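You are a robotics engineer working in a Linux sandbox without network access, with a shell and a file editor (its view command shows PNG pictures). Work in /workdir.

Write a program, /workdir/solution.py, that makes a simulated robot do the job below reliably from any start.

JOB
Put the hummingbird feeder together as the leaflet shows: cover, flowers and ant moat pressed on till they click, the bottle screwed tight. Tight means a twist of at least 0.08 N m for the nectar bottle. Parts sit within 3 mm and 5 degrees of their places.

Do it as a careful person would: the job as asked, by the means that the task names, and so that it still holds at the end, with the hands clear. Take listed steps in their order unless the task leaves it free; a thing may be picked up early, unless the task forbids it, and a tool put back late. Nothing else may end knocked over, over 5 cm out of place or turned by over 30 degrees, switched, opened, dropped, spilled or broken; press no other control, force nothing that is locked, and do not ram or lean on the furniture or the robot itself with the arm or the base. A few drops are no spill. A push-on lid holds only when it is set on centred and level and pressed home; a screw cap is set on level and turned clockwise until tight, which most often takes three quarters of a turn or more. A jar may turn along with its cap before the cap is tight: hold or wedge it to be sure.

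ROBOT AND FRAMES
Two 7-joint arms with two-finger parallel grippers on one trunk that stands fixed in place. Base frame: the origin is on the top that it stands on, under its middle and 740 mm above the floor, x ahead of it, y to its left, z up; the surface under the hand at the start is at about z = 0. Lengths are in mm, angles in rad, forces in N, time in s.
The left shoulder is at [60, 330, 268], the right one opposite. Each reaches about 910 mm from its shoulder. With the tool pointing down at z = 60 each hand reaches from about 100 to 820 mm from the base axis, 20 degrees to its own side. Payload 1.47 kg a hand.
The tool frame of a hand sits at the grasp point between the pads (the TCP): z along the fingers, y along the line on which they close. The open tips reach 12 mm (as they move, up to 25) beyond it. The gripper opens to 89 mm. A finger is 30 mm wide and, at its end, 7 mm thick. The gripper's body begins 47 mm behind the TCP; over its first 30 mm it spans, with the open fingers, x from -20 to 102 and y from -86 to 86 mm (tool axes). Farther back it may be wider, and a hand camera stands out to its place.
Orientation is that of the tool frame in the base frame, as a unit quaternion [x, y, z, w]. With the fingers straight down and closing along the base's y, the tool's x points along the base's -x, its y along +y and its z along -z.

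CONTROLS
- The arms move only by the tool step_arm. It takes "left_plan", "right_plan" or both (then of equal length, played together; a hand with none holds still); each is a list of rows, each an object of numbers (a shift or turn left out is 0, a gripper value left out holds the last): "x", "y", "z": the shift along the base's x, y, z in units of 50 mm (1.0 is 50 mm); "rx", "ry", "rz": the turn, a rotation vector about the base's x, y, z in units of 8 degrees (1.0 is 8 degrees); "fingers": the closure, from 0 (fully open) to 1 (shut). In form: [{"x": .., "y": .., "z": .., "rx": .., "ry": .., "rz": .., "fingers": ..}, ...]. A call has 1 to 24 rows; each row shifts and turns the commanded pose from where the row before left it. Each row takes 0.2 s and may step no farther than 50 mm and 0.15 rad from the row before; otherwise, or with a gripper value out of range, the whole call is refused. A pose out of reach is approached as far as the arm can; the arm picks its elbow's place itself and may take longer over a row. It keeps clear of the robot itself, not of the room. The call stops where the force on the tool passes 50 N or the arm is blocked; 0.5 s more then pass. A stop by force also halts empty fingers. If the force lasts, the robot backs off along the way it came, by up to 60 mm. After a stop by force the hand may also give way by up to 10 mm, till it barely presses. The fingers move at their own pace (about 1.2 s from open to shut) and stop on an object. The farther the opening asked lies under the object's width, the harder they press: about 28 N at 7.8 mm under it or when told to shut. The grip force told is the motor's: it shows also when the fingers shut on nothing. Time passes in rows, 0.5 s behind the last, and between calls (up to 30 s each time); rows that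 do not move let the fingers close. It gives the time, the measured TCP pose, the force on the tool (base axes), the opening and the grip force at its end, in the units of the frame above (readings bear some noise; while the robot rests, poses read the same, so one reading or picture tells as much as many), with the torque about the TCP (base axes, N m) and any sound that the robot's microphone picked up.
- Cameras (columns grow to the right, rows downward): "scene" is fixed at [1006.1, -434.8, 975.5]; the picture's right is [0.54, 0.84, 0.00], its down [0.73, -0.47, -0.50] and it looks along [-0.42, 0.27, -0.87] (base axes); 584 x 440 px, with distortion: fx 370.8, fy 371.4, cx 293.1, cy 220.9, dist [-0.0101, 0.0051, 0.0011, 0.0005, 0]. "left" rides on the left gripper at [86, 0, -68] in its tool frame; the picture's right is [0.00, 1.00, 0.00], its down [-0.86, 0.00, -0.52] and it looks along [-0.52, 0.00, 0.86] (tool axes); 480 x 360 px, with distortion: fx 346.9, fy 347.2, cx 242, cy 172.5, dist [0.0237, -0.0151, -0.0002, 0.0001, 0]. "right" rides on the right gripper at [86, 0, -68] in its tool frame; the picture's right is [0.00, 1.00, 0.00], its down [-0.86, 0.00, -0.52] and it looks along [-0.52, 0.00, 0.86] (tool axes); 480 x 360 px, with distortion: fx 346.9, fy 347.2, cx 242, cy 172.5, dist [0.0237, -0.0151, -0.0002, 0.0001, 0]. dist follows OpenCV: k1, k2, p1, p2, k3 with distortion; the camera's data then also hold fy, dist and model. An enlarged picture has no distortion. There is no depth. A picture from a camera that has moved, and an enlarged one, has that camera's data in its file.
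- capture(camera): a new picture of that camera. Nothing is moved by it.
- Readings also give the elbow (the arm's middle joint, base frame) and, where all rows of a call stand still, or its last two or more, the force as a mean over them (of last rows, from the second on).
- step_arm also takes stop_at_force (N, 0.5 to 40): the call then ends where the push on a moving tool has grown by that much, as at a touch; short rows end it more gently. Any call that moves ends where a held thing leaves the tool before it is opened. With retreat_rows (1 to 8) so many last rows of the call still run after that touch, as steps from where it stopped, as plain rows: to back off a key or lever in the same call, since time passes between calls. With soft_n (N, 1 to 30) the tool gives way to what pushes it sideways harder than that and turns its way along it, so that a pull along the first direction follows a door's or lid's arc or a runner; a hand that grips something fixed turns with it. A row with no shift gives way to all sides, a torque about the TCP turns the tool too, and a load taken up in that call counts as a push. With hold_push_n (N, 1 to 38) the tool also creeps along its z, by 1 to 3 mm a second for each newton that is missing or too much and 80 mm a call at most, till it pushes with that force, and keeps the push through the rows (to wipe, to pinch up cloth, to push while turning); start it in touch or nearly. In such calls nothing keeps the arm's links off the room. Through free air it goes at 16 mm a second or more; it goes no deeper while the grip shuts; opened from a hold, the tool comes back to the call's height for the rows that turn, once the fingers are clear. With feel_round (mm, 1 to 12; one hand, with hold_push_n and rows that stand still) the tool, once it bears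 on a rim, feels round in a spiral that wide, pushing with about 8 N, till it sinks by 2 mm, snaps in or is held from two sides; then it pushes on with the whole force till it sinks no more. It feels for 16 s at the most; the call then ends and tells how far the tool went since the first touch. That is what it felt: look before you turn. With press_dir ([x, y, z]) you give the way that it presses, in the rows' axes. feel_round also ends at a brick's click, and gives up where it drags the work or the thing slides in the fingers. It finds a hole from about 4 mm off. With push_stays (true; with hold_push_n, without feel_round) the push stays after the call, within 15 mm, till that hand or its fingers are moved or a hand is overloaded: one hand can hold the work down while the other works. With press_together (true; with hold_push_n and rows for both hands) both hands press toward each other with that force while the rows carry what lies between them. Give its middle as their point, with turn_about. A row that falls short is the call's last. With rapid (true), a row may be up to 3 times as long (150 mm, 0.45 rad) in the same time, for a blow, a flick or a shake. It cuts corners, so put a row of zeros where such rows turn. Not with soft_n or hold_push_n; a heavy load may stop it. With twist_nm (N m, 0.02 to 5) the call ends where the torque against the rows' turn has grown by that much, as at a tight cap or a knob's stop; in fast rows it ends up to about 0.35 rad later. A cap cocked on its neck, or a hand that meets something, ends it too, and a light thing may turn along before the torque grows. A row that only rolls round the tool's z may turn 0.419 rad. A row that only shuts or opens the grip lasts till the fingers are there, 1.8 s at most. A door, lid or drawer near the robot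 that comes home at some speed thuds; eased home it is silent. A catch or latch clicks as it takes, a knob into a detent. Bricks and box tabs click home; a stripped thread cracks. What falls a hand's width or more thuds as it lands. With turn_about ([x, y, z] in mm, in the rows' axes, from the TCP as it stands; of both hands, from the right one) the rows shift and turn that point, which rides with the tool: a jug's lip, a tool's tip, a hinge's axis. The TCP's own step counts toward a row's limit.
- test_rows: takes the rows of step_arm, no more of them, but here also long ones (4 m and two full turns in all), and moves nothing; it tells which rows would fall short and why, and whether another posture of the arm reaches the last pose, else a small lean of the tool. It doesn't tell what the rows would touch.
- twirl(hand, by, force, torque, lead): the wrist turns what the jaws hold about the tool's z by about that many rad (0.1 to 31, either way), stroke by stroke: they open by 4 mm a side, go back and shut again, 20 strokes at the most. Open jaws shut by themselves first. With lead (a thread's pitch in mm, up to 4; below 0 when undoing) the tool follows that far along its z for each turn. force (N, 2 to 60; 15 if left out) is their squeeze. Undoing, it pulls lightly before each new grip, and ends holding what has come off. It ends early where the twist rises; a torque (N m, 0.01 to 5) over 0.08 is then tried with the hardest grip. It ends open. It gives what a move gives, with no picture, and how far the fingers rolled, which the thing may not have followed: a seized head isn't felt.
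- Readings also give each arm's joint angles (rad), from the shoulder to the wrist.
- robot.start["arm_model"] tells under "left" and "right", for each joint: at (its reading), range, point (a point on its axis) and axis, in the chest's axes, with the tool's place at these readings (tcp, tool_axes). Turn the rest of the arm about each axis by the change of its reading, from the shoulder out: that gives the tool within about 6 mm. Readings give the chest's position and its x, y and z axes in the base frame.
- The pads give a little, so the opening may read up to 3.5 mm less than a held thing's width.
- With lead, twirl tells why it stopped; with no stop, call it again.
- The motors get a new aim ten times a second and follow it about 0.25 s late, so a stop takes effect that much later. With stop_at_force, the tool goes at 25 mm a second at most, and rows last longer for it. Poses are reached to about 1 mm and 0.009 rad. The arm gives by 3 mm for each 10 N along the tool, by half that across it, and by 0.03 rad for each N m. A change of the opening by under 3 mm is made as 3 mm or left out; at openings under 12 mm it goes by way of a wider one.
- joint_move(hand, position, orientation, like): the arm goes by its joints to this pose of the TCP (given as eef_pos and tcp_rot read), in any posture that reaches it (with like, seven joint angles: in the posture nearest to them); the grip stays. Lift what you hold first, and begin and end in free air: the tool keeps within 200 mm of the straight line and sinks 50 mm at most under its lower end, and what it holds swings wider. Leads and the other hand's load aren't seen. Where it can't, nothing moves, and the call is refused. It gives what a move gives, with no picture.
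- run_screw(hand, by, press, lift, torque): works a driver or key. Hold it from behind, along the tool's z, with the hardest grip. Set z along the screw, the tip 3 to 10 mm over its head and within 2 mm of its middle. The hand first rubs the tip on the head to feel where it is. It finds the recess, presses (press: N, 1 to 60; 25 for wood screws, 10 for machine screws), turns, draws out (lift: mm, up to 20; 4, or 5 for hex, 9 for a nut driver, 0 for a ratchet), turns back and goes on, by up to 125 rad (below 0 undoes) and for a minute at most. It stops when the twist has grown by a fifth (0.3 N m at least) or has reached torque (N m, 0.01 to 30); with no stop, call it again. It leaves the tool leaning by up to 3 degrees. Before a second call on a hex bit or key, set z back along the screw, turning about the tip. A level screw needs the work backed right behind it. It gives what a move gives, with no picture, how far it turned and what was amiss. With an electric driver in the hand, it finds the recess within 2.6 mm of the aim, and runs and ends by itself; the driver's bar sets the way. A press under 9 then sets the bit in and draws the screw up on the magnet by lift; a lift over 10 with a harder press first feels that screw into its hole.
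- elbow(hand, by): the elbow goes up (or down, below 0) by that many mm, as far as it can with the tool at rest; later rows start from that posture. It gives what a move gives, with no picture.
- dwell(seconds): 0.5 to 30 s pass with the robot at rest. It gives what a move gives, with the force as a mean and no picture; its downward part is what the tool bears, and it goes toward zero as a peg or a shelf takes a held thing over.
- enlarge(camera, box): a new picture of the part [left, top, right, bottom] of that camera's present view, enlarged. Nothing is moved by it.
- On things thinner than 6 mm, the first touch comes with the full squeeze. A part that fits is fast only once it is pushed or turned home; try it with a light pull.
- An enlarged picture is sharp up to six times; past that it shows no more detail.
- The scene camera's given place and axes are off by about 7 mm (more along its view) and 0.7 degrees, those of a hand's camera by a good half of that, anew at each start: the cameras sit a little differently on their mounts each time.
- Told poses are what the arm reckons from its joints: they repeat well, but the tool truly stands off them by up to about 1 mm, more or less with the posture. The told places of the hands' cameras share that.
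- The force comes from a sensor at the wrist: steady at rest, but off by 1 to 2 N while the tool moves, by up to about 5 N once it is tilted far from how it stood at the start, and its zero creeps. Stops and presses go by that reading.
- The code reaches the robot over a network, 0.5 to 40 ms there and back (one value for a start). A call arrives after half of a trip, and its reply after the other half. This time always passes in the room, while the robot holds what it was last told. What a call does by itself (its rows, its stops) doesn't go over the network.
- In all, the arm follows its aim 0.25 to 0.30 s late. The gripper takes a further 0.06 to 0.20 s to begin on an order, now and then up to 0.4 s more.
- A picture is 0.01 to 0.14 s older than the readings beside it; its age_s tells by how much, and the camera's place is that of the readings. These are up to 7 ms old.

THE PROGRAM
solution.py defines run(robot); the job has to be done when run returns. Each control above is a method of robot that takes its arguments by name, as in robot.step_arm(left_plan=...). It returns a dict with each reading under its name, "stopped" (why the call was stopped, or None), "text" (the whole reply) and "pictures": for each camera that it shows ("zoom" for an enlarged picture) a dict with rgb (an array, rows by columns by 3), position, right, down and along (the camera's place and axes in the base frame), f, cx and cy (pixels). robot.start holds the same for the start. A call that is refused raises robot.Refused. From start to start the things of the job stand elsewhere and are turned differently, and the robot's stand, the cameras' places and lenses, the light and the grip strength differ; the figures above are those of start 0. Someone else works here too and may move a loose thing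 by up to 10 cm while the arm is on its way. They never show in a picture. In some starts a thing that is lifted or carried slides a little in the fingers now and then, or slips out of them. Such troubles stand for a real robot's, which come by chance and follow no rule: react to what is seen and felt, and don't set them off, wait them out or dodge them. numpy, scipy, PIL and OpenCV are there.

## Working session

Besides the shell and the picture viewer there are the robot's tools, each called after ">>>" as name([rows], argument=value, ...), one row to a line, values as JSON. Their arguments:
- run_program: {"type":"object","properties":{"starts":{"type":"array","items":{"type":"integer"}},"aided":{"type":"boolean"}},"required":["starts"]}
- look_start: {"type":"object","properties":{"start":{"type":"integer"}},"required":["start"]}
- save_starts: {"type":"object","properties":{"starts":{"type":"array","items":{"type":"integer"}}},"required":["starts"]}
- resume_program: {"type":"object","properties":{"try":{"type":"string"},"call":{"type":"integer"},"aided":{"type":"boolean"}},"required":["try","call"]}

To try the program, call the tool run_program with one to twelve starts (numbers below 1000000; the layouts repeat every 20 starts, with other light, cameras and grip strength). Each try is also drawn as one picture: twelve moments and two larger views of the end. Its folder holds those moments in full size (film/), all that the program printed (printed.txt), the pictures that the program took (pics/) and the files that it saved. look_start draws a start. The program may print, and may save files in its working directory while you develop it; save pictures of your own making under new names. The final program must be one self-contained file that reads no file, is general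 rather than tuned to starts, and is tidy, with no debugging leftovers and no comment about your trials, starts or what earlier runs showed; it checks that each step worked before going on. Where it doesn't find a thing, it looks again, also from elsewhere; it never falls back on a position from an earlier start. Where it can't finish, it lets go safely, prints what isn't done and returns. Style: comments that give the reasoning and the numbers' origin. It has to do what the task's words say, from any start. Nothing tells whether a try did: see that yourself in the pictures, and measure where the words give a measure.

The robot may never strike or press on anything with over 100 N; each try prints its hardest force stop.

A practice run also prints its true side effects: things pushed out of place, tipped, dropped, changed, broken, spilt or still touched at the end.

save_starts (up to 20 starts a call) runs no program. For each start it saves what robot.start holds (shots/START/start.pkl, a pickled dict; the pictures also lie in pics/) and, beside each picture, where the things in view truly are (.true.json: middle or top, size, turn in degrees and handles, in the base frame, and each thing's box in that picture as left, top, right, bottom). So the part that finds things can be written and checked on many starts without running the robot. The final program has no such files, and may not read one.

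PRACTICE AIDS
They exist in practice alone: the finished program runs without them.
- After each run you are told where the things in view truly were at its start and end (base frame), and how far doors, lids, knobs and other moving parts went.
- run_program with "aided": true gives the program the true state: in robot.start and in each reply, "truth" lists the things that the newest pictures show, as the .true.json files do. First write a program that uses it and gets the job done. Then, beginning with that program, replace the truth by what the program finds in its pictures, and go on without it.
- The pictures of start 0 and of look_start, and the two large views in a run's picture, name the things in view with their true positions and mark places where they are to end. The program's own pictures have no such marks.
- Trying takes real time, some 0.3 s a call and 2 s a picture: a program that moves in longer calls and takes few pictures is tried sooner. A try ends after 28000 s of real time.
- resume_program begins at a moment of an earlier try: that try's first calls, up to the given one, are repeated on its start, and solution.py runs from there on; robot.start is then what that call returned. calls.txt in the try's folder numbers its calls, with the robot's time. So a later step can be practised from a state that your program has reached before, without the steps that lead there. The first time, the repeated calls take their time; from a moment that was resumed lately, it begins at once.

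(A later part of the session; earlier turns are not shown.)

```bash
cd /workdir && cat src/10_base.py src/20_arm.py
```

```text
"""Assembles the hummingbird feeder in the leaflet's order: ring, cover, flowers, bottle, moat.

Lengths are mm and angles rad. A pose is a pair (position, 3x3 rotation) in the base frame.
"""
from contextlib import suppress
from dataclasses import dataclass, replace
from functools import cached_property
from itertools import product

import cv2
import numpy as np
from scipy.spatial.transform import Rotation

X, Y, Z = np.eye(3)
HANDS = ('left', 'right')
DOWN = np.diag([-1.0, 1.0, -1.0])  # fingers down, closing along y, camera on the robot's side
OPEN = 89.0
TALL = 75.0  # no part stands this high on the table


class Failed(Exception):
    """A step did not work; it may be tried again."""


class NoWay(Failed):
    """No clear posture or path was found."""


class Missing(Failed):
    """A part was sought in vain."""


def vec(*values):
    return np.array(values, float)


def unit(v):
    return v / (np.linalg.norm(v, axis=-1, keepdims=True) + 1e-12)


def length(v):
    return float(np.linalg.norm(v))


def turn(rotvec):
    return Rotation.from_rotvec(rotvec).as_matrix()


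def turn_between(start, end):
    return Rotation.from_matrix(end @ start.T).as_rotvec()


def heading(angle):
    return vec(np.cos(angle), np.sin(angle), 0)


def azimuth(v):
    return float(np.arctan2(v[1], v[0]))


def angle_between(a, b):
    return float(np.arccos(np.clip(unit(a) @ unit(b), -1, 1)))


def swing(a, b):
    """The smallest rotation that takes direction a to direction b."""
    axis = np.cross(a, b)
    if length(axis) < 1e-9:
        axis = np.cross(a, X if abs(a[0]) < 0.9 else Y)
    return turn(unit(axis) * angle_between(a, b))


def around(count, start=0.0):
    return start + np.arange(count) * 2 * np.pi / count


COMPASS = np.array([heading(angle) for angle in around(16)])


def compose(a, b):
    return a[0] + a[1] @ b[0], a[1] @ b[1]


def invert(a):
    return -a[1].T @ a[0], a[1].T


def shifted(pose, by):
    return pose[0] + by, pose[1]


def best_of(fits):
    return max(fits, key=lambda each: each[1])


def tip_reach(width):
    """How far the finger tips stand beyond the TCP: they swing on 55 mm links, from 12 mm
    when open to 25 mm when nearly shut."""
    return np.sqrt(55.0 ** 2 - (width / 2 - 9.0) ** 2) - 30.0


# ---------------------------------------------------------------- arm model and path planning

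# The chain of robot.start["arm_model"] with all joints turned back to zero: joints 1, 3, 5, 7
# turn about their link's z, the others about y. The left arm counts the z joints backward.
SHOULDER = {'left': vec(60, 330, 268), 'right': vec(60, -330, 268)}
SENSE = {'left': vec(-1, 1, -1, 1, -1, 1, -1), 'right': np.ones(7)}
LINKS = np.array([[0, 0, 0], [0, 0, 0], [0, 0, 293], [52.5, 0, 0], [-77.5, 0, 342.5], [0, 0, 0],
                  [-76, 0, 97]])
FLANGE_TO_TCP = 149.8
# The joints' ranges less 0.1 rad. Joint 4 also stays bent: the arm does not stretch fully.
JOINT_LOW = vec(-2.95, -1.92, -2.95, 0.73, -2.95, -1.56, -2.95)
JOINT_HIGH = vec(2.95, 1.96, 2.95, 3.06, 2.95, 3.0, 2.95)
ELBOW_SWINGS = (0, 0.5, -0.5, 1.0, -1.0, 1.5, -1.5)

# Balls that fill the left arm's outline as the scene camera shows it: link, x, y, z, radius.
# The right arm is its mirror image.
ARM_BALLS = np.array([
    (0, 0, 0, -240, 62), (0, 0, 0, -170, 50), (0, 0, 0, -115, 50), (0, 0, 0, -60, 50),
    (0, 0, 10, 0, 55), (1, 0, -80, 0, 56), (1, 0, -76, 65, 53), (1, 0, -55, 125, 50),
    (1, 0, 0, 150, 48), (2, 0, 0, -90, 48), (2, 25, 0, -45, 48), (2, 52, -10, 0, 54),
    (3, 0, 76, 0, 54), (3, -35, 70, 45, 51), (3, -70, 55, 95, 47), (3, -77, 0, 115, 46),
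    (3, -77, 0, 170, 43), (4, 0, 0, -120, 43), (4, 0, 45, -70, 40), (4, 0, 58, 0, 47),
    (5, 0, -20, 0, 47), (5, -76, 0, -5, 49), (5, -76, 0, 45, 47), (5, -76, 0, 90, 45)], float)
ARM_LINK = ARM_BALLS[:, 0].astype(int)
# The robot's camera mast on the base origin: foot, bracket, backward-leaning tube and head.
MAST_BALLS = np.array(
    [(0, 0, 20, 50), (0, 0, 60, 44), (30, 0, 100, 34), (-30, 0, 100, 36), (-80, 0, 100, 36),
     (-130, 0, 800, 85)] + [(-10 - 0.254 * h, 0, 110 + h, 26) for h in range(0, 640, 35)], float)
# The robot itself keeps the fingers 85 mm from the axes of the arms' feet.
FOOT_GUARDS = np.array([(*at[:2], z, 78.5) for at in SHOULDER.values() for z in (5, 35, 65, 95)])
NO_BALLS = np.zeros((0, 4))


def hand_balls(width):
    """Balls (x, y, z, radius) that fill the gripper and its camera, in the tool frame."""
    tip, half = tip_reach(width), width / 2
    balls = [(45, 0, -105, 16), (66, 0, -90, 14), (86, 0, -73, 23)]
    for side in (-1, 1):
        balls += [(0, 14 * side, -122, 40), (0, 18 * side, -84, 38),
                  (0, side * (38 + half * 0.6), tip - 70, 20), (0, side * (half + 20), tip - 46, 17)]
        for x in (-11.5, 0, 11.5):
            balls += [(x, side * (half + 3.5), tip - up, 3.7) for up in (3.7, 12, 22)]
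        balls += [(0, side * (half + 7), tip - up, 8) for up in (16, 28)]
    return np.array(balls, float)


def chain(hand, joints):
    """Origins and rotations of the seven links for a batch of joint vectors."""
    joints = np.atleast_2d(joints) * SENSE[hand]
    at = np.tile(SHOULDER[hand], (len(joints), 1))
    rot = np.tile(np.eye(3), (len(joints), 1, 1))
    origins, rotations = [], []
    for i in range(7):
        at = at + rot @ LINKS[i]
        c, s = np.cos(joints[:, i, None]), np.sin(joints[:, i, None])
        x, y, z = rot[..., 0], rot[..., 1], rot[..., 2]
        rot = np.stack([c * x - s * z, y, s * x + c * z] if i % 2 else
                       [c * x + s * y, c * y - s * x, z], -1)
        origins.append(at)
        rotations.append(rot)
    return np.stack(origins, 1), np.stack(rotations, 1)


def tool_of(origins, rotations):
    return origins[:, 6] + rotations[:, 6, :, 2] * FLANGE_TO_TCP, rotations[:, 6] * vec(-1, -1, 1)


def tool_at(hand, joints):
    position, rotation = tool_of(*chain(hand, joints))
    return position[0], rotation[0]


def arm_centres(hand, origins, rotations):
    offsets = ARM_BALLS[:, 1:4] * vec(1, np.sign(SHOULDER[hand][1]), 1)
    return origins[:, ARM_LINK] + np.einsum('nmij,mj->nmi', rotations[:, ARM_LINK], offsets)


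def placed(balls, positions, rotations):
    return positions[:, None] + np.einsum('nij,mj->nmi', rotations, balls[:, :3])


def robot_balls(hand, joints, width):
    links = chain(hand, joints)
    gripper = hand_balls(width)
    return np.vstack([np.c_[arm_centres(hand, *links)[0], ARM_BALLS[:, 4]],
                      np.c_[placed(gripper, *tool_of(*links))[0], gripper[:, 3]]])


def first_postures(hand, positions, rotations, swings, flips):
    """Closed-form postures that ignore the wrist's 76 mm offset; Newton steps finish them."""
    wrist = positions - rotations[:, :, 2] * (FLANGE_TO_TCP + 97) - SHOULDER[hand]
    far = np.clip(np.linalg.norm(wrist, axis=1), 170, 620)
    bend = 0.4 + np.arccos((far ** 2 - 297.7 ** 2 - 351.2 ** 2) / (2 * 297.7 * 351.2))
    out = 52.5 - 77.5 * np.cos(bend) + 342.5 * np.sin(bend)
    vx, vy = out * np.cos(swings), out * np.sin(swings)
    vz = 293 + 77.5 * np.sin(bend) + 342.5 * np.cos(bend)
    lean = np.arccos(np.clip(wrist[:, 2] / np.hypot(vx, vz), -0.95, 0.95)) - np.arctan2(vx, vz)
    joints = np.zeros((len(wrist), 7))
    joints[:, 0] = (np.arctan2(wrist[:, 1], wrist[:, 0])
                    - np.arctan2(vy, np.cos(lean) * vx + np.sin(lean) * vz))
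    joints[:, 1], joints[:, 2], joints[:, 3] = lean, swings, bend
    rest = chain(hand, joints * SENSE[hand])[1][:, 3].transpose(0, 2, 1) @ (rotations * vec(-1, -1, 1))
    joints[:, 4] = np.arctan2(flips * rest[:, 1, 2], flips * rest[:, 0, 2])
    joints[:, 5] = flips * np.arccos(np.clip(rest[:, 2, 2], -1, 1))
    joints[:, 6] = np.arctan2(flips * rest[:, 2, 1], -flips * rest[:, 2, 0])
    return joints * SENSE[hand]


def solve_joints(hand, positions, rotations, joints):
    """Damped Newton steps with joint 3, the elbow's swing, held. Also says which rows arrived."""
    joints, moving = joints.copy(), [0, 1, 3, 4, 5, 6]
    arrived, todo = np.zeros(len(joints), bool), np.arange(len(joints))
    for _ in range(25):
        origins, links = chain(hand, joints[todo])
        at, rot = tool_of(origins, links)
        error = np.c_[(positions[todo] - at) / 300, 0.5 * np.cross(rot, rotations[todo], axis=1).sum(2)]
        done = (np.abs(error).max(1) < 2e-4) & ((rot * rotations[todo]).sum((1, 2)) > 2.9)
        arrived[todo[done]] = True
        axes = np.stack([links[:, i, :, 2 - i % 2] * SENSE[hand][i] for i in moving], 1)
        slope = np.concatenate([np.cross(axes, at[:, None] - origins[:, moving]) / 300, axes], 2)
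        step = np.linalg.solve(slope @ slope.transpose(0, 2, 1) + 1e-3 * np.eye(6),
                               slope @ error[..., None])[..., 0]
        step *= np.minimum(1, 0.4 / (np.abs(step).max(1, keepdims=True) + 1e-9))
        todo, step = todo[~done], step[~done]
        if not len(todo):
            break
        joints[np.ix_(todo, moving)] += step
    joints = (joints + np.pi) % (2 * np.pi) - np.pi
    return joints, arrived & (joints > JOINT_LOW).all(1) & (joints < JOINT_HIGH).all(1)


def ball_gaps(centres, radii, others):
    """Least gap of each row of balls to a fixed set of balls."""
    squares = ((centres ** 2).sum(-1)[..., None] - 2 * centres @ others[:, :3].T
               + (others[:, :3] ** 2).sum(-1))
    return ((np.sqrt(np.maximum(squares, 0)) - others[:, 3]).min(-1) - radii).min(-1)


class Space:
    """What one arm must keep clear of, with its present opening and load.

    Things on the table are upright columns (x, y, radius, top). Walls are not measured: the arm
    stays inside a fence drawn round the places that are known to be free. Gaps come in three
    rows: to the table with what lies low on it, to what stands tall, and to the robot itself."""

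    def __init__(self, hand, width, columns, fixed, free_discs, load=NO_BALLS):
        self.hand, self.columns, self.fixed = hand, columns, fixed
        self.gripper = np.vstack([hand_balls(width), load])
        self.fence = (free_discs[:, :2] @ COMPASS[:, :2].T + free_discs[:, 2:]).max(0)

    def room_gaps(self, centres, radii):
        """The first two rows of gaps, for each single ball."""
        floor = np.minimum(centres[..., 2], (self.fence - centres @ COMPASS.T).min(-1)) - radii
        gaps = np.stack([floor, np.full(floor.shape, 99.0)])
        for tall, row in enumerate(gaps):
            columns = self.columns[(self.columns[:, 3] > TALL) == tall].astype('f4')
            low = centres[..., 2] - radii < columns[:, 3].max(initial=-99) + 40
            if len(columns) and low.any():
                at = centres[low].astype('f4')
                beside = np.hypot(at[:, :1] - columns[:, 0], at[:, 1:2] - columns[:, 1]) - columns[:, 2]
                above = at[:, 2:] - columns[:, 3]
                near = np.where((beside > 0) & (above > 0), np.hypot(beside, above),
                                np.maximum(beside, above)).min(1)
                row[low] = np.minimum(row[low], near - np.broadcast_to(radii, low.shape)[low])
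        return gaps

    def overlaps(self, positions, rotations):
        """How deep the tool and its load stand in things, summed over their balls."""
        gaps = self.room_gaps(placed(self.gripper, positions, rotations), self.gripper[:, 3])
        return np.maximum(-gaps.min(0), 0).sum(-1)

    def tool_gaps(self, positions, rotations):
        centres, radii = placed(self.gripper, positions, rotations), self.gripper[:, 3]
        to_robot = ball_gaps(centres, radii, np.vstack([self.fixed, FOOT_GUARDS])) - 8
        return np.vstack([self.room_gaps(centres, radii).min(-1), to_robot])

    def arm_gaps(self, joints):
        """The links' gaps, less 8 mm for the rough model."""
        links = chain(self.hand, joints)
        centres, radii = arm_centres(self.hand, *links), ARM_BALLS[:, 4]
        to_room = self.room_gaps(centres[:, ARM_LINK > 1], radii[ARM_LINK > 1]).min(-1)
        to_robot = ball_gaps(centres[:, ARM_LINK > 0], radii[ARM_LINK > 0], self.fixed)
        outer = np.concatenate([centres[:, ARM_LINK > 3], placed(self.gripper, *tool_of(*links))], 1)
        sizes = np.r_[radii[ARM_LINK > 3], self.gripper[:, 3]]
        for pick, own in ((slice(None), ARM_LINK < 2), (slice(-len(self.gripper), None), ARM_LINK == 3)):
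            apart = np.linalg.norm(outer[:, pick, None] - centres[:, None, own], axis=-1) - radii[own]
            to_robot = np.minimum(to_robot, (apart.min(-1) - sizes[pick]).min(-1))
        return np.vstack([to_room, to_robot]) - 8

    def gaps(self, joints):
        return np.minimum(self.arm_gaps(joints), self.tool_gaps(*tool_of(*chain(self.hand, joints))))

    def postures(self, ways, now=None, least_gap=0.0):
        """For ways (equally long lists of poses, gone through in straight lines) the cost and the
        first joint vector of the best posture of each; the cost is infinite where none is clear.
        The cost favours room to spare, a raised elbow, joints off their ends and little travel."""
        positions = np.array([[pose[0] for pose in way] for way in ways])
        rotations = np.array([[pose[1] for pose in way] for way in ways])
        count, stops = positions.shape[:2]
        costs, best = np.full(count, np.inf), np.zeros((count, 7))
        room = self.tool_gaps(positions.reshape(-1, 3), rotations.reshape(-1, 3, 3))
        room = room.min(0).reshape(count, stops)
        wrists = positions - rotations[..., 2] * (FLANGE_TO_TCP + 97) - SHOULDER[self.hand]
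        usable = (room.min(1) >= least_gap) & (np.linalg.norm(wrists, axis=-1).max(1) < 720)
        way, swings, flips = (grid.ravel() for grid in np.meshgrid(np.flatnonzero(usable), ELBOW_SWINGS,
                                                                  (1.0, -1.0), indexing='ij'))
        if not len(way):
            return costs, best
        first = joints = first_postures(self.hand, positions[way, 0], rotations[way, 0], swings, flips)
        cost = 0.5 * swings ** 2 + 0.6 * (flips < 0) + 0.12 * np.clip(8 - room[way].min(1), 0, None)
        for stop in range(stops):
            reached, good = solve_joints(self.hand, positions[way, stop], rotations[way, stop], joints)
            if stop:
                good &= np.abs(reached - joints).max(1) < 1.0
            way, cost, joints = way[good], cost[good], reached[good]
            first = first[good] if stop else joints
            if not len(way):
                return costs, best
            gaps = self.arm_gaps(joints).min(0)
            spare = np.minimum(joints - JOINT_LOW, JOINT_HIGH - joints).min(1)
            strain = 0.05 * np.clip(25 - gaps, 0, None) + 4 * np.clip(0.25 - spare, 0, None)
            cost = cost + np.where(gaps > 0, strain / stops, np.inf)
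        if now is not None:
            travel = np.abs(first - now)
            cost = cost + 0.2 * travel.max(1) + 0.05 * travel.sum(1)
        for i in np.argsort(-cost):
            costs[way[i]], best[way[i]] = cost[i], first[i]
        return costs, best

    def path(self, start, goal, trail, spare, search):
        """Joint vectors whose straight joint-space legs are clear by spare mm, or None. It tries
        the direct way, ways over the top and back along the trail; with search set, any way."""
        at_ends = self.gaps(np.array([start, goal])).T[..., None]
        # The robot's own way strays some mm from such a leg, and what is tall is easily upset.
        spares = spare * vec(1, 2.2, 1)[:, None]

        def free_share(a, b):
            steps = np.linspace(a, b, int(np.abs(b - a) @ vec(30, 30, 20, 20, 12, 12, 6)) + 3)
            # Right beside an end that itself has less to spare, less will do.
            wanted = np.minimum(spares, np.minimum(*(
                gaps - 3 + 1.7 * spares * np.abs(steps - end).max(1)
                for gaps, end in zip(at_ends, (start, goal)))))
            for i in range(0, len(steps), 20):
                clear = (self.gaps(steps[i:i + 20]) >= wanted[:, i:i + 20]).all(0)
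                if not clear.all():
                    return max(i + clear.argmin() - 1, 0) / (len(steps) - 1)
            return 1.0

        def raised(joints, by):
            at, rotation = tool_at(self.hand, joints)
            higher, good = solve_joints(self.hand, (at + by * Z)[None], rotation[None], joints[None])
            return list(higher[good])

        def shortened(nodes):
            legs, i = [], 0
            while i < len(nodes) - 1:
                i = next((j for j in range(len(nodes) - 1, i, -1)
                          if free_share(nodes[i], nodes[j]) == 1), None)
                if i is None:
                    return None
                legs.append(nodes[i])
            return legs

        if search:
            nodes = grown_path(start, goal, free_share)
            return nodes and shortened(nodes)
        for by, back in ((40, []), (110, []), (220, []), (110, trail[::-1])):
            legs = shortened([start] + raised(start, by) + back + raised((start + goal) / 2, by)
                             + raised(goal, by) + [goal])
            if legs:
                return legs
        return None


def grown_path(start, goal, free_share):
    """Grows a tree from each end, one toward random postures and the other after it, till they
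    meet. free_share(a, b) tells how much of the way from a to b is clear."""
    random = np.random.default_rng(0)
    low = np.maximum(np.minimum(start, goal) - 0.9, JOINT_LOW)
    high = np.minimum(np.maximum(start, goal) + 0.9, JOINT_HIGH)
    trees = [[start]], [[goal]]  # each node is kept as the whole branch that leads to it

    def grow(tree, aim, most):
        branch = min(tree, key=lambda each: length(each[-1] - aim))
        step = (aim - branch[-1]) * min(1, most / (length(aim - branch[-1]) + 1e-9))
        share = free_share(branch[-1], branch[-1] + step)
        if share == 1 or share * length(step) > 0.05:
            tree.append(branch + [branch[-1] + share * step])
        return tree[-1][-1]

    for round_ in range(300):
        leader, follower = trees[round_ % 2], trees[1 - round_ % 2]
        aim = random.uniform(low, high)
        if round_ % 6 > 1:  # mostly plain postures, with the elbow up and the fingers down
            aim[[2, 4, 5]] = 0, 0, np.clip(np.pi - aim[1] - aim[3], JOINT_LOW[5], JOINT_HIGH[5])
        reached = grow(leader, aim, 0.8)
        if length(grow(follower, reached, np.inf) - reached) < 1e-6:
            return trees[0][-1] + trees[1][-1][-2::-1]
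    return None
```

```bash
cd /workdir && cat src/40_rig.py src/33_kinds.py
```

```text
# ---------------------------------------------------------------- moving and looking

# In transit the hand stays over all that may lie on the table unseen.
UNSEEN = np.array([[0, 0, 5000, 45.0]])


def other(hand):
    return 'left' if hand == 'right' else 'right'


def outward(hand):
    return np.sign(SHOULDER[hand][1])


def from_shoulder(hand, places):
    return np.linalg.norm((places - SHOULDER[hand])[..., :2], axis=-1)


def camera_pose(at, along):
    """The tool pose that puts its camera at a place, looking along a way, with the picture level."""
    along = unit(along)
    right = unit(np.cross(Z, along))
    return compose((at, np.c_[right, np.cross(along, right), along]), invert(CAMERA_MOUNT))


def drawn_back(pose, by):
    return shifted(pose, -by * pose[1][:, 2])


class Rig:
    """The robot with its latest readings and what is known to be in its way. One arm works at a
    time; the other waits, folded up high."""

    def __init__(self, robot):
        self.robot, self.now, self.parked = robot, dict(robot.start), set()
        self.clicked = False  # whether a click was heard since a part was last brought to its seat
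        self.fits = 0  # how many push fits hold, by their sounds: they snap home and pop apart
        self.zero = {hand: np.zeros(3) for hand in HANDS}  # what the force sensors read untouched
        self.correction = {hand: NO_CORRECTION for hand in HANDS}
        self.calibration = {hand: 0.0 for hand in HANDS}
        self.mount = {hand: compose(invert(self.pose(hand)), told_pose(robot.start['pictures'][hand]))
                      for hand in HANDS}
        self.load = {hand: NO_BALLS for hand in HANDS}
        self.waiting = {hand: self.balls(hand)[:5] for hand in HANDS}  # each arm as last parked
        self.trail = {hand: [] for hand in HANDS}  # the postures that each arm has gone through
        self.obstacles = {}
        # No wall stands within these discs (x, y, radius): round the mast, round the arms' feet,
        # which need this room to turn, round the hands as they started and straight ahead.
        self.free = [(0, 0, 125), (480, 0, 250)]
        for hand in HANDS:
            self.free += [(*SHOULDER[hand][:2], 190), (*self.pose(hand)[0][:2], 120), (400, 300 * outward(hand), 200)]

    def call(self, control, **arguments):
        reply = getattr(self.robot, control)(**arguments)
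        self.now.update(reply)
        heard = str(reply.get('heard'))
        self.clicked |= 'snap' in heard
        self.fits += heard.count('snap') - heard.count('pop')
        return reply

    def pose(self, hand):
        return np.array(self.now[hand + '_eef_pos']), Rotation.from_quat(self.now[hand + '_tcp_rot']).as_matrix()

    def joints(self, hand):
        return np.array(self.now[hand + '_joint angles'])

    def width(self, hand):
        return self.now[hand + '_gripper_width']

    def twist(self, hand):
        return self.now[hand + '_wrist_torque'][2]

    def force(self, hand):
        return self.now[hand + '_force'] - self.zero[hand]

    def force_at_rest(self, hand):
        self.call('dwell', seconds=0.5)
        return self.force(hand)

    def tare(self, hand):
        self.zero[hand] += self.force_at_rest(hand)

    def balls(self, hand):
        (at, rotation), load = self.pose(hand), self.load[hand]
        return np.vstack([robot_balls(hand, self.joints(hand), self.width(hand)),
                          np.c_[at + load[:, :3] @ rotation.T, load[:, 3]]])

    def columns(self, without=()):
        return np.vstack([NO_BALLS] + [each for thing, each in self.obstacles.items() if thing not in without])

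    def space(self, hand, width=None, without=(), extra=NO_BALLS, loaded=True, planning=False):
        """The room for one arm. For planning, the other arm counts as parked."""
        columns = np.vstack([extra, self.columns(without)])
        second = self.waiting[other(hand)] if planning else self.balls(other(hand))
        fixed = np.vstack([MAST_BALLS, second])
        return Space(hand, self.width(hand) if width is None else width, columns, fixed,
                     np.array(self.free, float), self.load[hand] if loaded else NO_BALLS)

    def free_hands(self, place):
        """The empty hands, first the one that is handier for a place or is at work already."""
        return sorted((hand for hand in HANDS if not len(self.load[hand])), key=lambda hand: (
            max(abs(from_shoulder(hand, place) - 420), 130) + 100 * (hand in self.parked)))

    def use(self, hand):
        self.park(other(hand))
        self.parked.discard(hand)

    def park(self, hand):
        if hand not in self.parked:
            options = [(out, yaw) for out in (0.9, 0.45, 0.0) for yaw in around(6)]
            ways = [[(SHOULDER[hand] + 210 * heading(out * outward(hand)) + 290 * Z, turn(yaw * Z) @ DOWN)]
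                    for out, yaw in options]
            self.reach(hand, ways, np.array([1 - out for out, _ in options]))
            self.parked.add(hand)
            self.waiting[hand] = self.balls(hand)

    def reach(self, hand, ways, extra_costs=0.0, space=None, least_gap=0.0):
        """Travels to the first pose of the cheapest of the ways and returns that way's index."""
        costs, joints = (space or self.space(hand)).postures(ways, self.joints(hand), least_gap)
        costs = costs + extra_costs
        order = [int(i) for i in np.argsort(costs) if np.isfinite(costs[i])]
        for count, spare, search in ((4, 12, False), (1, 12, True), (4, 5, False), (3, 3, True)):
            for i in order[:count]:
                legs = self.space(hand, extra=UNSEEN).path(self.joints(hand), joints[i],
                                                           self.trail[hand][-6:], spare, search)
                if legs and all(self.leg(hand, each) for each in legs):
                    return i
        raise NoWay(f'the {hand} hand finds no way there')

    def leg(self, hand, joints, splits=2):
        """Goes by the joints to a posture. False if the robot refuses that."""
        position, rotation = tool_at(hand, joints)
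        try:
            reply = self.call('joint_move', hand=hand, position=position.tolist(), like=joints.tolist(),
                              orientation=Rotation.from_matrix(rotation).as_quat().tolist())
        except self.robot.Refused:
            # A leg that bulges too far from the straight line is refused; its halves bulge less.
            middle = (self.joints(hand) + joints) / 2
            return splits > 0 and self.leg(hand, middle, splits - 1) and self.leg(hand, joints, splits - 1)
        if reply['stopped']:
            raise Failed(f'the {hand} arm was stopped: {reply["stopped"]}')
        self.trail[hand].append(joints)
        return True

    def step(self, hand, rows, **options):
        """Plays rows and says why they were stopped, if they were."""
        return self.call('step_arm', **{hand + '_plan': rows}, **options)['stopped']

    def rows(self, hand, pose):
        at, rotation = self.pose(hand)
        shift, spin = pose[0] - at, turn_between(rotation, pose[1])
        count = int(np.ceil(max(length(shift) / 30, length(spin) / 0.12, 1)))
        values = np.r_[shift / 50, np.degrees(spin) / 8] / count
        return [dict(zip(('x', 'y', 'z', 'rx', 'ry', 'rz'), values.tolist()))] * min(count, 24)

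    def line(self, hand, pose):
        stopped = self.step(hand, self.rows(hand, pose))
        if 'left the tool' in str(stopped):  # no obstacle; the opening tells what is still held
            stopped = self.step(hand, self.rows(hand, pose))
        if stopped:
            raise Failed(f'the {hand} arm was stopped: {stopped}')

    def shift(self, hand, by):
        self.line(hand, shifted(self.pose(hand), by))

    def feel(self, hand, pose, force=3.5):
        """Goes straight to a pose unless it touches something. Returns how far short it ended."""
        self.step(hand, self.rows(hand, pose), stop_at_force=force)
        return length(pose[0] - self.pose(hand)[0])

    def push(self, hand, force):
        """Bears straight down with a force, which lasts till the next move."""
        self.step(hand, [{}] * 2, hold_push_n=force, press_dir=[0, 0, -1])

    def roll(self, hand, angle, step, **options):
        """Turns the hand about the upright, clockwise from above, in rows of at most step rad."""
        count = min(int(abs(angle) / step) + 1, 24)
        return self.step(hand, [{'rz': -np.degrees(np.clip(angle / count, -step, step)) / 8}] * count, **options)

    def spin(self, hand):
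        """The last joint's angle, counted clockwise from above when the fingers point down."""
        return self.joints(hand)[6] * SENSE[hand][6]

    def free_roll(self, hand, without):
        """The least and the most spin to which the hand can roll from where it is."""
        spins = np.linspace(-2.9, 2.9, 59)
        joints = np.tile(self.joints(hand), (len(spins), 1))
        joints[:, 6] = spins * SENSE[hand][6]
        blocked = spins[self.space(hand, without=without).gaps(joints).min(0) < 3]
        first = blocked[blocked < self.spin(hand)].max(initial=-3.0) + 0.1
        last = blocked[blocked >= self.spin(hand)].min(initial=3.0) - 0.1
        if last - first < 1.9:
            raise NoWay(f'the {hand} hand has no room to turn')
        return first, last

    def fingers(self, hand, width):
        self.step(hand, [{'fingers': float(np.clip(1 - width / OPEN, 0, 1))}])

    def view_of(self, hand, picture):
        return View(picture, hand, self.correction[hand], {each: self.balls(each) for each in HANDS},
                    self.mount[hand], self.width(hand))

    def capture(self, hand):
        return self.view_of(hand, self.call('capture', camera=hand)['pictures'][hand])

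    def enlarge(self, hand, box):
        return self.view_of(hand, self.call('enlarge', camera=hand, box=[float(b) for b in box])['pictures']['zoom'])

    def close_up(self, hand, point, size):
        """An enlarged picture, at least size mm wide and high, round a point."""
        picture = self.robot.start['pictures'][hand]
        at, axes = compose(compose(self.pose(hand), self.mount[hand]), self.correction[hand])
        x, y, depth = (point - at) @ axes
        high, wide = picture['rgb'].shape[:2]
        half = vec(wide, high) / 2 * np.clip(picture['f'] * size / max(depth, 1) / high, 1 / 6, 1)
        middle = vec(picture['cx'], picture['cy']) + picture['f'] * vec(x, y) / max(depth, 1)
        middle = np.clip(middle, half, vec(wide, high) - half)
        view = self.enlarge(hand, np.r_[middle - half, middle + half])
        view.far = depth
        return view

    def calibrate(self, hand):
        """Finds how the camera truly sits from where it shows the open fingers, which stand in the
        picture's lower corners. Before a dark background it is tried again at the next stop."""
        if self.calibration[hand] > 0.9 or self.width(hand) < OPEN - 2:
            return
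        views = [self.enlarge(hand, box) for box in ((0, 210, 200, 360), (280, 210, 480, 360))]
        for view in views:
            view.robot_mask[:] = 0
        tool, camera = views[0].tool, (views[0].at, views[0].axes)
        # The camera may sit 10 mm off, but the fit only holds on to edges within about 3 mm.
        steps = (0, 4, -4, 8, -8)
        for off in sorted((vec(right, 0, along) for right in steps for along in steps), key=length):
            seen, share = fit(fingers_shape(self.width(hand)), shifted(tool, camera[1] @ off), views,
                              (4, 4, 4, 0.005, 0.005, 0.005), (7, 5, 3, 2, 1, 0.6), tool[1])
            if share > self.calibration[hand]:
                self.calibration[hand] = share
                self.correction[hand] = compose(invert(views[0].told), compose(tool, compose(invert(seen), camera)))
            if share > 0.9:
                return

    def aim(self, hand, point, distance, spread, shunned=()):
        """Puts the camera at a distance from a point, with a free sight of all within spread mm of
        it, and if it can not from the shunned directions."""
        sides = np.array([heading(yaw) * np.cos(up) + Z * np.sin(up) for yaw in around(12) for up in (1.3, 1.05, 0.8, 0.55)])
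        space = self.space(hand)
        steps = np.linspace(0.3, 0.9, 9)
        sight = point + distance * steps[:, None] * sides[:, None]
        widths = spread * (1 - steps)
        robot = np.vstack([space.fixed, self.balls(hand)[:5]])
        blocked = -np.minimum(space.room_gaps(sight, widths).min((0, 2)), ball_gaps(sight, widths, robot))
        costs = 2 * np.abs(np.arcsin(sides[:, 2]) - 1.05) + 0.15 * np.clip(blocked, 0, 40)
        for side in shunned:
            costs += 1.5 * (sides @ side > 0.85)
        return sides[self.reach(hand, [[camera_pose(point + side * distance, -side)] for side in sides], costs, least_gap=12)]


# ---------------------------------------------------------------- what is known of each kind of part

@dataclass(eq=False)
class Grip:
    """A way to hold a part: tool poses in the part's frame that differ by a turn about its axis."""
    poses: list
    width: float  # what the jaws read on the part
    opening: float  # to come and go with
    cost: float
    seats: bool = True  # whether the part can be put into the feeder so


def side_grips(width, opening, low, tilts, radius=0.0, deeper=0.0, short=None, best=0.0, cost=0.0,
               seats=True):
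    """Jaws that close square to the part's axis, at a radius from it. The fingers' lowest corner is
    at height low and short of the axis. A tilt above zero leans them with the camera underneath."""
    grips = []
    for tilt in tilts:
        along = np.sin(tilt) * X - np.cos(tilt) * Z
        # The more the fingers lean, the nearer to the axis their lowest corner has to come.
        before = max(15 * (1 - abs(tilt) / 0.7), -4) if short is None else short
        tips = vec(np.sign(tilt) * (15 * abs(np.cos(tilt)) - before), radius, low + 15 * abs(np.sin(tilt)))
        pose = tips + (deeper - tip_reach(width)) * along, np.c_[np.cross(Y, along), Y, along]
        poses = [compose((np.zeros(3), turn(yaw * Z)), pose) for yaw in around(24)]
        grips.append(Grip(poses, width, opening, cost + 1.5 * abs(tilt - best), seats))
    return grips


def petal_grips():
    """Jaws across a flower's two side petals. They pass outside all of it, so the fingers may come
    from any side of that line: straight down on it as it lies, or aslant to turn it over."""
    grips = []
    for angle, cost in ((1.53, 0.0), (0.72, 1.0), (2.16, 1.0)):
        along = vec(-np.sin(angle), 0, -np.cos(angle))
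        at = vec(2.6, 0, 10.1) + (4.5 - tip_reach(29.3)) * along
        grips += [Grip([(at, np.c_[np.cross(side, along), side, along])], 29.3, 41, cost, False) for side in (Y, -Y)]
    return grips


def rough_grips(tilt):
    """Jaws round all of a flower that lies at a tilt, at any heading: to get it out of a corner.
    For the tightest corners the fingers lean far over, or take it with their edge."""
    table = invert(FLOWER.standing(leaning(tilt, [0])[0], np.zeros(3)))
    grips = (side_grips(28, 41, 2.5, [0] + both_ways(0.45, 0.85, 1.2), cost=4, seats=False)
             + side_grips(28, 37, 2.5, both_ways(0.25), short=21, cost=6, seats=False))
    return [replace(grip, poses=[compose(table, pose) for pose in grip.poses]) for grip in grips]


def leaning(tilt, yaws):
    """Rotations that tip a part over by tilt, its x axis upward, toward each of the yaws."""
    return [turn(yaw * Z) @ turn(-tilt * Y) for yaw in yaws]


def both_ways(*tilts):
    return [side * tilt for tilt in tilts for side in (1, -1)]


@dataclass(eq=False)
class Kind:
    name: str
    shape: Shape
    pattern: list  # how it looks from above, as bands for TopView.places
    rests: list  # for each way in which it can lie, its rotations at several yaws
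    grips: list = ()
    lay: tuple = (0.0,)  # the tilts at which it is handier than as it lay, the best first
    back: float = 55.0  # how far the fingers draw back to be clear of it
    seat: float = 0.0  # the height of its foot in the finished feeder
    entry: float = 0.0  # how far above its seat it first meets the feeder
    loose: float = 0.0  # how far above its seat it stops till it is pressed or screwed
    tamp: tuple = ()  # the opening and the height at which the finger tips can bear on its top
    snags: list = ()  # columns on it that the fingers must miss
    half: float = 0.0  # half the length of its pattern's middle line
    tries: int = 3  # how many of the best-covering yaws are worth a fit
    enough: float = 0.55  # the share of its contour that shows that it is there


UPRIGHT = [[np.eye(3)]]
DISC = [('red', 0, 55, 1), ('red', 70, 82, -1)]
KINDS = {kind.name: kind for kind in (
    # Seen from above, only the dark hole in its middle tells the cover from the basin.
    Kind('basin', BASIN, DISC + [('dark', 0, 11, -0.3)], UPRIGHT,
         side_grips(5.5, 22, 23, [0] + both_ways(0.35, 0.6), radius=57.5)),
    Kind('ring', RING, [('dark', 80, 91, 1), ('dark', 100, 112, -1), ('dark', 20, 50, -1)], UPRIGHT,
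         side_grips(8, 19, 7, [0] + both_ways(0.35, 0.6), radius=86.5), seat=18.4, entry=20,
         snags=[(*r * heading(a)[:2], 3, 16) for a in around(6) for r in (68, 74, 80)]),
    Kind('cover', COVER, DISC, [leaning(0, around(24)[:6])],
         side_grips(38.8, 50, 15, [0] + both_ways(0.4, 0.7, 1.0)), seat=30, entry=8.5, loose=2.3,
         tamp=(20, 30), tries=6, snags=[(*port[:2], 9.5, 24) for port in PORTS]),
    # A flower stands on its stem, or lies on two petals and its stem (41 degrees) or bud (124).
    Kind('flower', FLOWER, [('yellow', 0, 11, 1), ('yellow', 20, 30, -0.7)],
         [leaning(0, around(15)[:3]), leaning(0.72, around(16)), leaning(2.16, around(16))],
         side_grips(13.8, 25, 13.2, [0] + both_ways(0.25, 0.5, 0.75), best=0.25)
         + side_grips(13.8, 21, 16, [0] + both_ways(0.5), best=0.25, cost=1)
         + side_grips(13.8, 21, 10.8, both_ways(0.25), short=22, cost=4, seats=False)
         + side_grips(13.8, 21, 13.2, both_ways(1.1), cost=3, seats=False)
         + petal_grips() + rough_grips(0.72) + rough_grips(2.16),
         lay=(0, 0.9), seat=45, entry=9, loose=1.5, tamp=(0, 24.7), enough=0.65),
    # The bottle goes in only with the camera on the neck's side, where it sees neck and boss.
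    Kind('bottle', BOTTLE, [('pink', 0, 22, 1), ('pink', 36, 46, -1)], 
         [leaning(np.pi / 2 + lean, around(20)) for lean in (0, 0.2, -0.2)],
         side_grips(53.6, 72, 52, (0.8, 1.05), deeper=3)
         + side_grips(53.6, 72, 52, both_ways(np.pi / 2, 1.2, 1.95, 2.3), deeper=3, seats=False)
         + side_grips(27.5, 38, -12, both_ways(np.pi / 2, 1.95, 2.3), deeper=3, cost=4, seats=False)
         + side_grips(53.6, 64, 78, both_ways(np.pi / 2, 1.2, 0.8, 0.5), deeper=3, cost=4, seats=False),
         lay=(), back=85, seat=44.5, entry=15.5, loose=8.5, half=25, tries=4, enough=0.6),
    Kind('moat', MOAT, [('red', 0, 24, 1), ('red', 36, 48, -1)], UPRIGHT + [leaning(np.pi / 2, around(12))],
         side_grips(54.5, 70, 17, [0] + both_ways(0.4, 0.8, 1.1)), seat=152, entry=12.5, loose=1.5, tamp=(0, 56)),
    Kind('board', BOARD, [('wood', 0, 32, 1), ('wood', 42, 56, -1)], UPRIGHT, half=137, enough=0.4),
)}
```

```bash
cd /workdir && cat src/50_table.py; cat /tmp/d2.py; cat dev/fall.sh
```

```text
# ---------------------------------------------------------------- keeping track of the parts

# Where each hand's camera surveys from, 540 mm up (x, y outward, heading in degrees): ahead, out
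# to its own side, back at the robot's feet and across the middle.
SURVEY_STOPS = (400, 250, 12), (370, 250, 100), (590, 260, 180), (380, 400, -90)
NOT_SURVEYED = np.array([[0, 0, 5000, 290.0]])  # higher than the leaflet
SPOTS = np.array([(x, y, 0.0) for x in range(100, 720, 15) for y in range(-450, 451, 15)])


class Part:
    """One thing on the table. Its pose is None while it is missing, and rough till a close view
    bears it out."""

    def __init__(self, kind):
        self.kind, self.shape, self.name = kind, kind.shape, kind.name
        self.pose = self.view = None
        self.last_place = None  # where it was before it went missing
        self.missed_at = []  # where it was looked for in vain
        self.seen_from = []  # the directions of the close looks so far
        self.misses = []  # the hands and grips that were tried on it
        self.taken_from = []  # the tool's rotations in those tries
        self.given_room_by = []  # the things that were moved out of its way
        self.leeway = 150  # whoever laid it down had this much room for a hand round it
        self.failures = 0  # how often in a row it was not got hold of
        self.tries = self.doubts = 0

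    @property
    def place(self):
        return self.shape.middle(self.pose)

    def doubt(self, why):
        """A picture that doesn't bear the part out stops the work on it. But the light may be at
        fault, so each third time the fingers' touch has to do."""
        self.doubts += 1
        if self.doubts % 3:
            raise Failed(f'the {self.name} {why}')


class Table:
    """Where the parts are, loose or mounted in the feeder, and how they are found again."""

    def __init__(self, rig):
        self.rig, self.leaflet = rig, None
        names = ('basin', 'ring', 'cover', 'bottle', 'moat', 'board') + ('flower',) * 4
        self.parts = [Part(KINDS[name]) for name in names]
        self.basin, self.ring, self.cover, self.bottle, self.moat, self.board = self.parts[:6]
        self.flowers = self.parts[6:]
        self.frame = np.zeros(3), np.eye(3)  # the feeder's foot, with x toward a port of the cover
        self.mounted = {}  # for each part in the feeder, where its foot is in that frame
        self.standing_room = [(0, 0)] + [SHOULDER[hand][:2] for hand in HANDS]

    @property
    def anchor(self):
        """The mounted part that shows best where the feeder is."""
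        return [part for part in (self.basin, self.ring, self.cover) if part in self.mounted][-1]

    def note(self, part, pose, view=None):
        """Records a pose, with the view that bears it out."""
        if part in self.mounted:
            return self.note_mounted(part, pose, view)
        part.pose, part.view = pose, view
        if pose is None:
            self.rig.obstacles.pop(part, None)
        else:
            self.rig.obstacles[part] = part.shape.columns(pose) + (view is None) * vec(0, 0, 5, 5)
        if view is not None:
            self.rig.free.append((*part.place[:2], part.leeway))

    def note_mounted(self, part, pose, view):
        """The feeder counts as standing where it was, till a close view shows it elsewhere."""
        if view is None:
            part.pose = pose or compose(self.frame, (self.mounted[part], np.eye(3)))
            return
        # The cover looks the same each quarter turn; the nearest keeps the ports' order.
        turned = azimuth(pose[1][:, 0] @ self.frame[1]) if part is self.cover else 0
        self.set_frame(pose[0], turn(((turned + np.pi / 4) % (np.pi / 2) - np.pi / 4) * Z) @ self.frame[1])

    def set_frame(self, place, rotation):
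        self.frame = place * (1, 1, 0), rotation
        for part, seat in self.mounted.items():
            self.mount(part, seat)

    def mount(self, part, seat):
        self.mounted[part] = seat
        part.pose = compose(self.frame, (seat, np.eye(3)))
        self.rig.obstacles[part] = part.shape.columns(part.pose)

    def unmount(self, part):
        del self.mounted[part]
        self.note(part, part.pose)

    def seats(self, part):
        """Where a part can go, in the feeder's frame: on the axis, or in a port that is free."""
        if part not in self.flowers:
            return [part.kind.seat * Z]
        return [port + part.kind.seat * Z for port in PORTS
                if all(length((seat - port)[:2]) > 1 for seat in self.mounted.values())]

    def place_of(self, seat):
        return self.frame[0] + self.frame[1] @ seat

    def floors(self, part):
        """A function that gives the heights on which the part can lie at a place, likeliest first."""
        def heights(place):
            if part in self.mounted:
                return [self.mounted[part][2]]
            raised = []  # heights, each with how far inside its edge the place is
            if self.board.pose is not None and part is not self.board:
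                local = (place - self.board.pose[0]) @ self.board.pose[1]
                raised.append((12.0, (vec(172.5, 35) - np.abs(local[:2])).min()))
            off_axis = length((place - self.frame[0])[:2])
            if self.cover in self.mounted:
                raised.append((43.0, 63 - off_axis))
            for seat in self.seats(part) if self.mounted else ():
                apart = length((place - self.place_of(seat))[:2])
                raised.append((seat[2] + part.kind.loose, -apart / 2))
            on_spokes = self.ring in self.mounted and part in self.flowers and 53 < off_axis < 100
            return (sorted((height for height, inside in raised if inside > -10), reverse=True)
                    + [0.0] * all(inside < 10 for _, inside in raised) + [33.0] * on_spokes)
        return heights

    def spot_costs(self, places, part, room, ignored=()):
        """How bad places are for setting a part down with room mm round its middle. Both hands
        should get there with the fingers down, and turn all round without meeting what is tall."""
        columns = self.rig.columns([part, *ignored])
        beside = np.linalg.norm(places[:, None, :2] - columns[:, :2], axis=-1) - columns[:, 2]
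        known = np.array(self.standing_room, float)
        shortfalls = (
            (room - beside.min(1, initial=room), 12),
            (part.shape.size / 2 + 10 - beside.min(1, initial=room), 1),
            (175 - beside[:, columns[:, 3] > 100].min(1, initial=175), 15),
            (240 - np.linalg.norm(places, axis=1), 15),  # the mast
            (50 + outside_by(known[outline_of(known)], places[:, :2]), 20),  # the table's edge
            *((np.abs(from_shoulder(hand, places) - 445) - 155, 25) for hand in HANDS))
        return sum(np.maximum(short, 0) / per_unit for short, per_unit in shortfalls)

    def neighbours(self, part, within):
        """The other parts that lie within some mm of a part's middle, the nearest first."""
        gaps = {each: (np.linalg.norm(columns[:, :2] - part.place[:2], axis=1) - columns[:, 2]).min()
                for each, columns in self.rig.obstacles.items() if each in self.parts and each is not part}
        return sorted((each for each in gaps if gaps[each] < within), key=gaps.get)

    def free_spot(self, part, near, room):
        """The best place a little way from a given one, and its cost."""
        away = np.linalg.norm((SPOTS - near)[:, :2], axis=1)
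        costs = self.spot_costs(SPOTS, part, room) + np.abs(away - 70) / 1000
        return SPOTS[costs.argmin()], costs.min()

    def survey(self):
        """Looks over all that the arms can reach, in stereo pairs that also show what is tall."""
        rig, pairs = self.rig, []
        rig.obstacles.setdefault('tall', NOT_SURVEYED)
        for hand in sorted(HANDS, key=lambda each: each in rig.parked):
            rig.use(hand)
            stops = [(vec(x, y * outward(hand), 540), np.radians(way * outward(hand)))
                     for x, y, way in SURVEY_STOPS]
            while stops:
                poses = [camera_pose(at, heading(way + aside) * 0.62 - Z * 0.79)
                         for at, way in stops for aside in (0, 0.25, -0.25)]
                ways = [[shifted(pose, side * 30 * pose[1][:, 1]) for side in sides]
                        for pose in poses for sides in ((1, -1), (-1, 1))]
                try:
                    choice = rig.reach(hand, ways, np.tile([0, 0, 0.6, 0.6, 0.6, 0.6], len(stops)))
                except NoWay:
                    break  # the other stops overlap these
                rig.calibrate(hand)
                first = rig.capture(hand)
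                rig.line(hand, ways[choice][1])
                pairs.append((first, rig.capture(hand)))
                del stops[choice // 6]
        if not pairs:
            raise Failed('no camera gets a view of the table')
        if not self.mounted:
            self.leaflet, rig.obstacles['tall'] = tall_things(pairs)
            if self.leaflet is not None:
                self.standing_room += [corner[:2] for corner in self.leaflet[:2]]
        return [view for pair in pairs for view in pair]

    def take_stock(self):
        views = self.survey()
        self.spot(views, [part for part in self.parts if part.pose is None])
        if self.board.pose is not None:
            sockets = self.board.place + SOCKETS @ self.board.pose[1].T
            views.sort(key=lambda view: -view.shows(sockets).sum() * view.pixels_per_mm(sockets[1]))
            self.refine_board(views[:3], (14, 10, 6, 4, 3))

    def refine_board(self, views, reaches):
        (at, rotation), slack = self.board.pose, (10, 10, 0.2, 0.002, 0.002, 0.05)
        pose, share = best_of(fit(BOARD, (at, rotation @ turn(end * Z)), views, slack, reaches)
                              for end in (0, np.pi))
        if share > self.board.kind.enough:
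            self.note(self.board, pose, views[0])

    def spot(self, views, parts, bounds=REACHED):
        """Gives each missing part the best place in the views that nothing else explains."""
        alike = {part.shape.colour for part in parts if part not in self.mounted}
        for view in views:
            for each in self.mounted:
                if each.shape.colour in alike:
                    view.hide(each.shape, each.pose, 6)
        top = TopView(views, self.leaflet, *bounds)
        if self.mounted:
            top.vouch_for(self.frame[0], 100)
        places = {kind: top.places(kind.pattern, kind.half) for kind in {each.kind for each in parts}}
        for part in parts:
            def merit(found):
                score, place, _ = found
                for each in self.parts:
                    if (each.pose is not None and each not in self.mounted
                            and each.shape.colour == part.shape.colour
                            and length((each.place - place)[:2]) < each.shape.size / 2):
                        score -= 1 if each.kind is part.kind or each.view is not None else 0.3
                return score - self.is_mounted_at(part, place, 45)

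            def rank(found):
                return merit(found) - 0.25 * sum(length((at - found[1])[:2]) < 30 for at in part.missed_at)

            best = max((found for found in places[part.kind] if merit(found) > 0.33), key=rank, default=None)
            if best is not None:
                self.guess(part, best[1], turn(best[2] * Z) @ part.kind.rests[0][0])
                self.standing_room.append(best[1][:2])

    def is_mounted_at(self, part, place, within):
        """Whether another part of its kind sits in the feeder there. To pull at that one would lift
        the whole feeder."""
        return any(each.kind is part.kind and each is not part and length((self.place_of(seat) - place)[:2]) < within
                   for each, seat in self.mounted.items())

    def guess(self, part, place, rotation):
        self.note(part, part.shape.standing(rotation, place, self.floors(part)(place)[0]))

    def look_at(self, place, distance, spread, shunned=()):
        """Aims an empty hand's camera at a place. Returns the hand, if one gets a view of it, and
        the side that it looks from."""
        for hand in self.rig.free_hands(place):
            self.rig.use(hand)
            for farther in (1, 1.5, 2.2):
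                try:
                    return hand, self.rig.aim(hand, place, distance * farther, spread, shunned)
                except NoWay:
                    continue
        return None, None

    def searches(self, part):
        """Views in which to seek a missing part, each with the corners of what they show well: twice
        from higher up over its last place, then of the whole table, for a few guesses."""
        sides = []
        for _ in range(0 if part.last_place is None else 2):
            hand, side = self.look_at(part.last_place, 400, 100, sides)
            if hand:
                sides.append(side)
                yield [self.rig.capture(hand)], (part.last_place[:2] - 330, part.last_place[:2] + 330)
        yield from [(self.survey(), REACHED)] * 4

    def locate(self, part):
        """Looks closely at a part, and seeks it if it isn't where it was."""
        if part.pose is not None:
            part.last_place = part.place * (1, 1, 0)
            if self.study(part):
                return
        if part in self.flowers and any(each in self.mounted for each in self.flowers):
            self.locate(self.cover)  # to tell it from those in the feeder, which may have shifted
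        for views, bounds in self.searches(part):
            self.spot(views, [part], bounds)
            if part.pose is not None and self.study(part):
                return
        raise Missing(f'the {part.name} is nowhere to be seen')

    def study(self, part):
        """Takes a close look at a part, and at what lies so near that the fingers must mind it."""
        size = part.shape.size
        hand, side = self.look_at(part.place, 165 + 0.55 * size, size / 2, part.seen_from[-2:])
        part.seen_from += [side] * bool(hand)
        if not hand or not self.identify(part, hand):
            part.missed_at.append(part.place)
            self.note(part, None)
            return False
        for each in self.neighbours(part, size / 2 + 30):
            if each.view is None and each not in self.mounted:
                self.identify(each, hand)
        return True

    def close_up(self, part, hand, margin):
        """A picture of a part without what stands before it, is mounted over it or looks like it."""
        view = self.rig.close_up(hand, part.place, part.shape.size + margin)
        order = list(self.mounted)
        rank = order.index(part) if part in order else len(order)
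        for each in self.parts:
            if each is part or each.pose is None or (each.view is None and each not in order):
                continue
            if each.kind is part.kind or each in order[rank:]:
                view.hide(each.shape, each.pose)
            elif part not in order or each not in order:
                view.hide(each.shape, each.pose, before=part.place)
        return view

    def identify(self, part, hand):
        """Finds a part's pose anew in a picture from where the hand is."""
        view = self.close_up(part, hand, 60)
        if part is self.board:
            return self.refine_board([view], (8, 5, 3, 2))
        pose, share = recognise(part.kind, view, part.place, self.floors(part))
        return self.accept(part, spokes_turned(pose, view) if part is self.ring else pose, share, view)

    def confirm(self, part, hand):
        """Sees that a loose part is still as it was, if enough of it shows from where the hand is."""
        view = self.close_up(part, hand, 50)
        return shown_share(part.shape, part.pose, view) < 0.35 or self.accept(
            part, *measure(part.shape, part.pose, view, self.floors(part)), view)

    def track(self, hand, held=None):
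        """Measures where the feeder is now, looking past the part that the hand holds."""
        anchor = self.anchor
        view = self.close_up(anchor, hand, 20)
        if held is not None:
            view.hide(held.part.shape, compose(view.tool, held.pose))
        found = fit(anchor.shape, anchor.pose, [view], (6, 6, 0.3, 0.003, 0.003, 0.15),
                    (12, 8, 5, 3, 2, 1.2))
        return self.accept(anchor, *found, view)

    def accept(self, part, pose, share, view):
        good = share > part.kind.enough and not self.is_mounted_at(part, part.shape.middle(pose), 22)
        if good:
            self.note(part, pose, view)
        return good
import sys; sys.path.insert(0,'/workdir/dev')
from fake import *
i=int(sys.argv[1])
for l in LAY[i]: print(l[0],l[1],round(np.degrees(l[3])),l[4])
f=Fake(i,1); patch(f); job=f.job=S.Job(f); job.find_parts(); T=job.table; rig=job.rig
for h in HANDS: rig.park(h)
for p in T.parts:
    if p.pose: T.note(p,f.true(p)[1],1)
for part in T.flowers:
    c=part.place
    if min(from_shoulder(h,c) for h in HANDS)>130: continue
    print(c,np.degrees(tilt_of(part.pose)),[n.name for n in T.neighbours(part,90)])
    for lee in (150,225,300):
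        rig.free.append((*c[:2],lee))
        ok=[(h[0],gi) for gi,g in enumerate(part.kind.grips) for h in HANDS if np.isfinite(job.pick_space(part,h,g,planning=True).postures(pick_ways(part,g)[0],least_gap=.5)[0]).any()]
        ways,costs=nudge_ways(T,part)
        n=[int(np.isfinite(rig.space(h,0,[part],planning=True).postures(ways,least_gap=.5)[0]).sum()) for h in HANDS]
        sp=rig.space('left',0,[part],planning=True); sp.fixed=MAST_BALLS
        P=np.array([[p[0] for p in w] for w in ways]); R=np.array([[p[1] for p in w] for w in ways])
        G=sp.tool_gaps(P.reshape(-1,3),R.reshape(-1,3,3)).reshape(3,len(ways),5).min(2)
        print(lee,ok,n,(G>.5).sum(1),(G.min(0)>.5).sum())
#!/bin/bash
# fall.sh seed: the fake on all layouts
cd /workdir/dev; python3 -c "import data"; (timeout 570 python3 fake.py 0,1,2,3,4,5,6,7,8,9 $1 > /tmp/a.txt 2>&1 &) ; sleep 2; timeout 560 python3 fake.py 10,11,12,13,14,15,16,17,18,19 $1 > /tmp/b.txt 2>&1; while pgrep -f "fake.py 0,1" >/dev/null; do sleep 1; done; cat /tmp/a.txt /tmp/b.txt | sed 's/"The feeder is assembled."/OK/; s/calls=[0-9]* pics=[0-9]* //' | cut -c1-330
```

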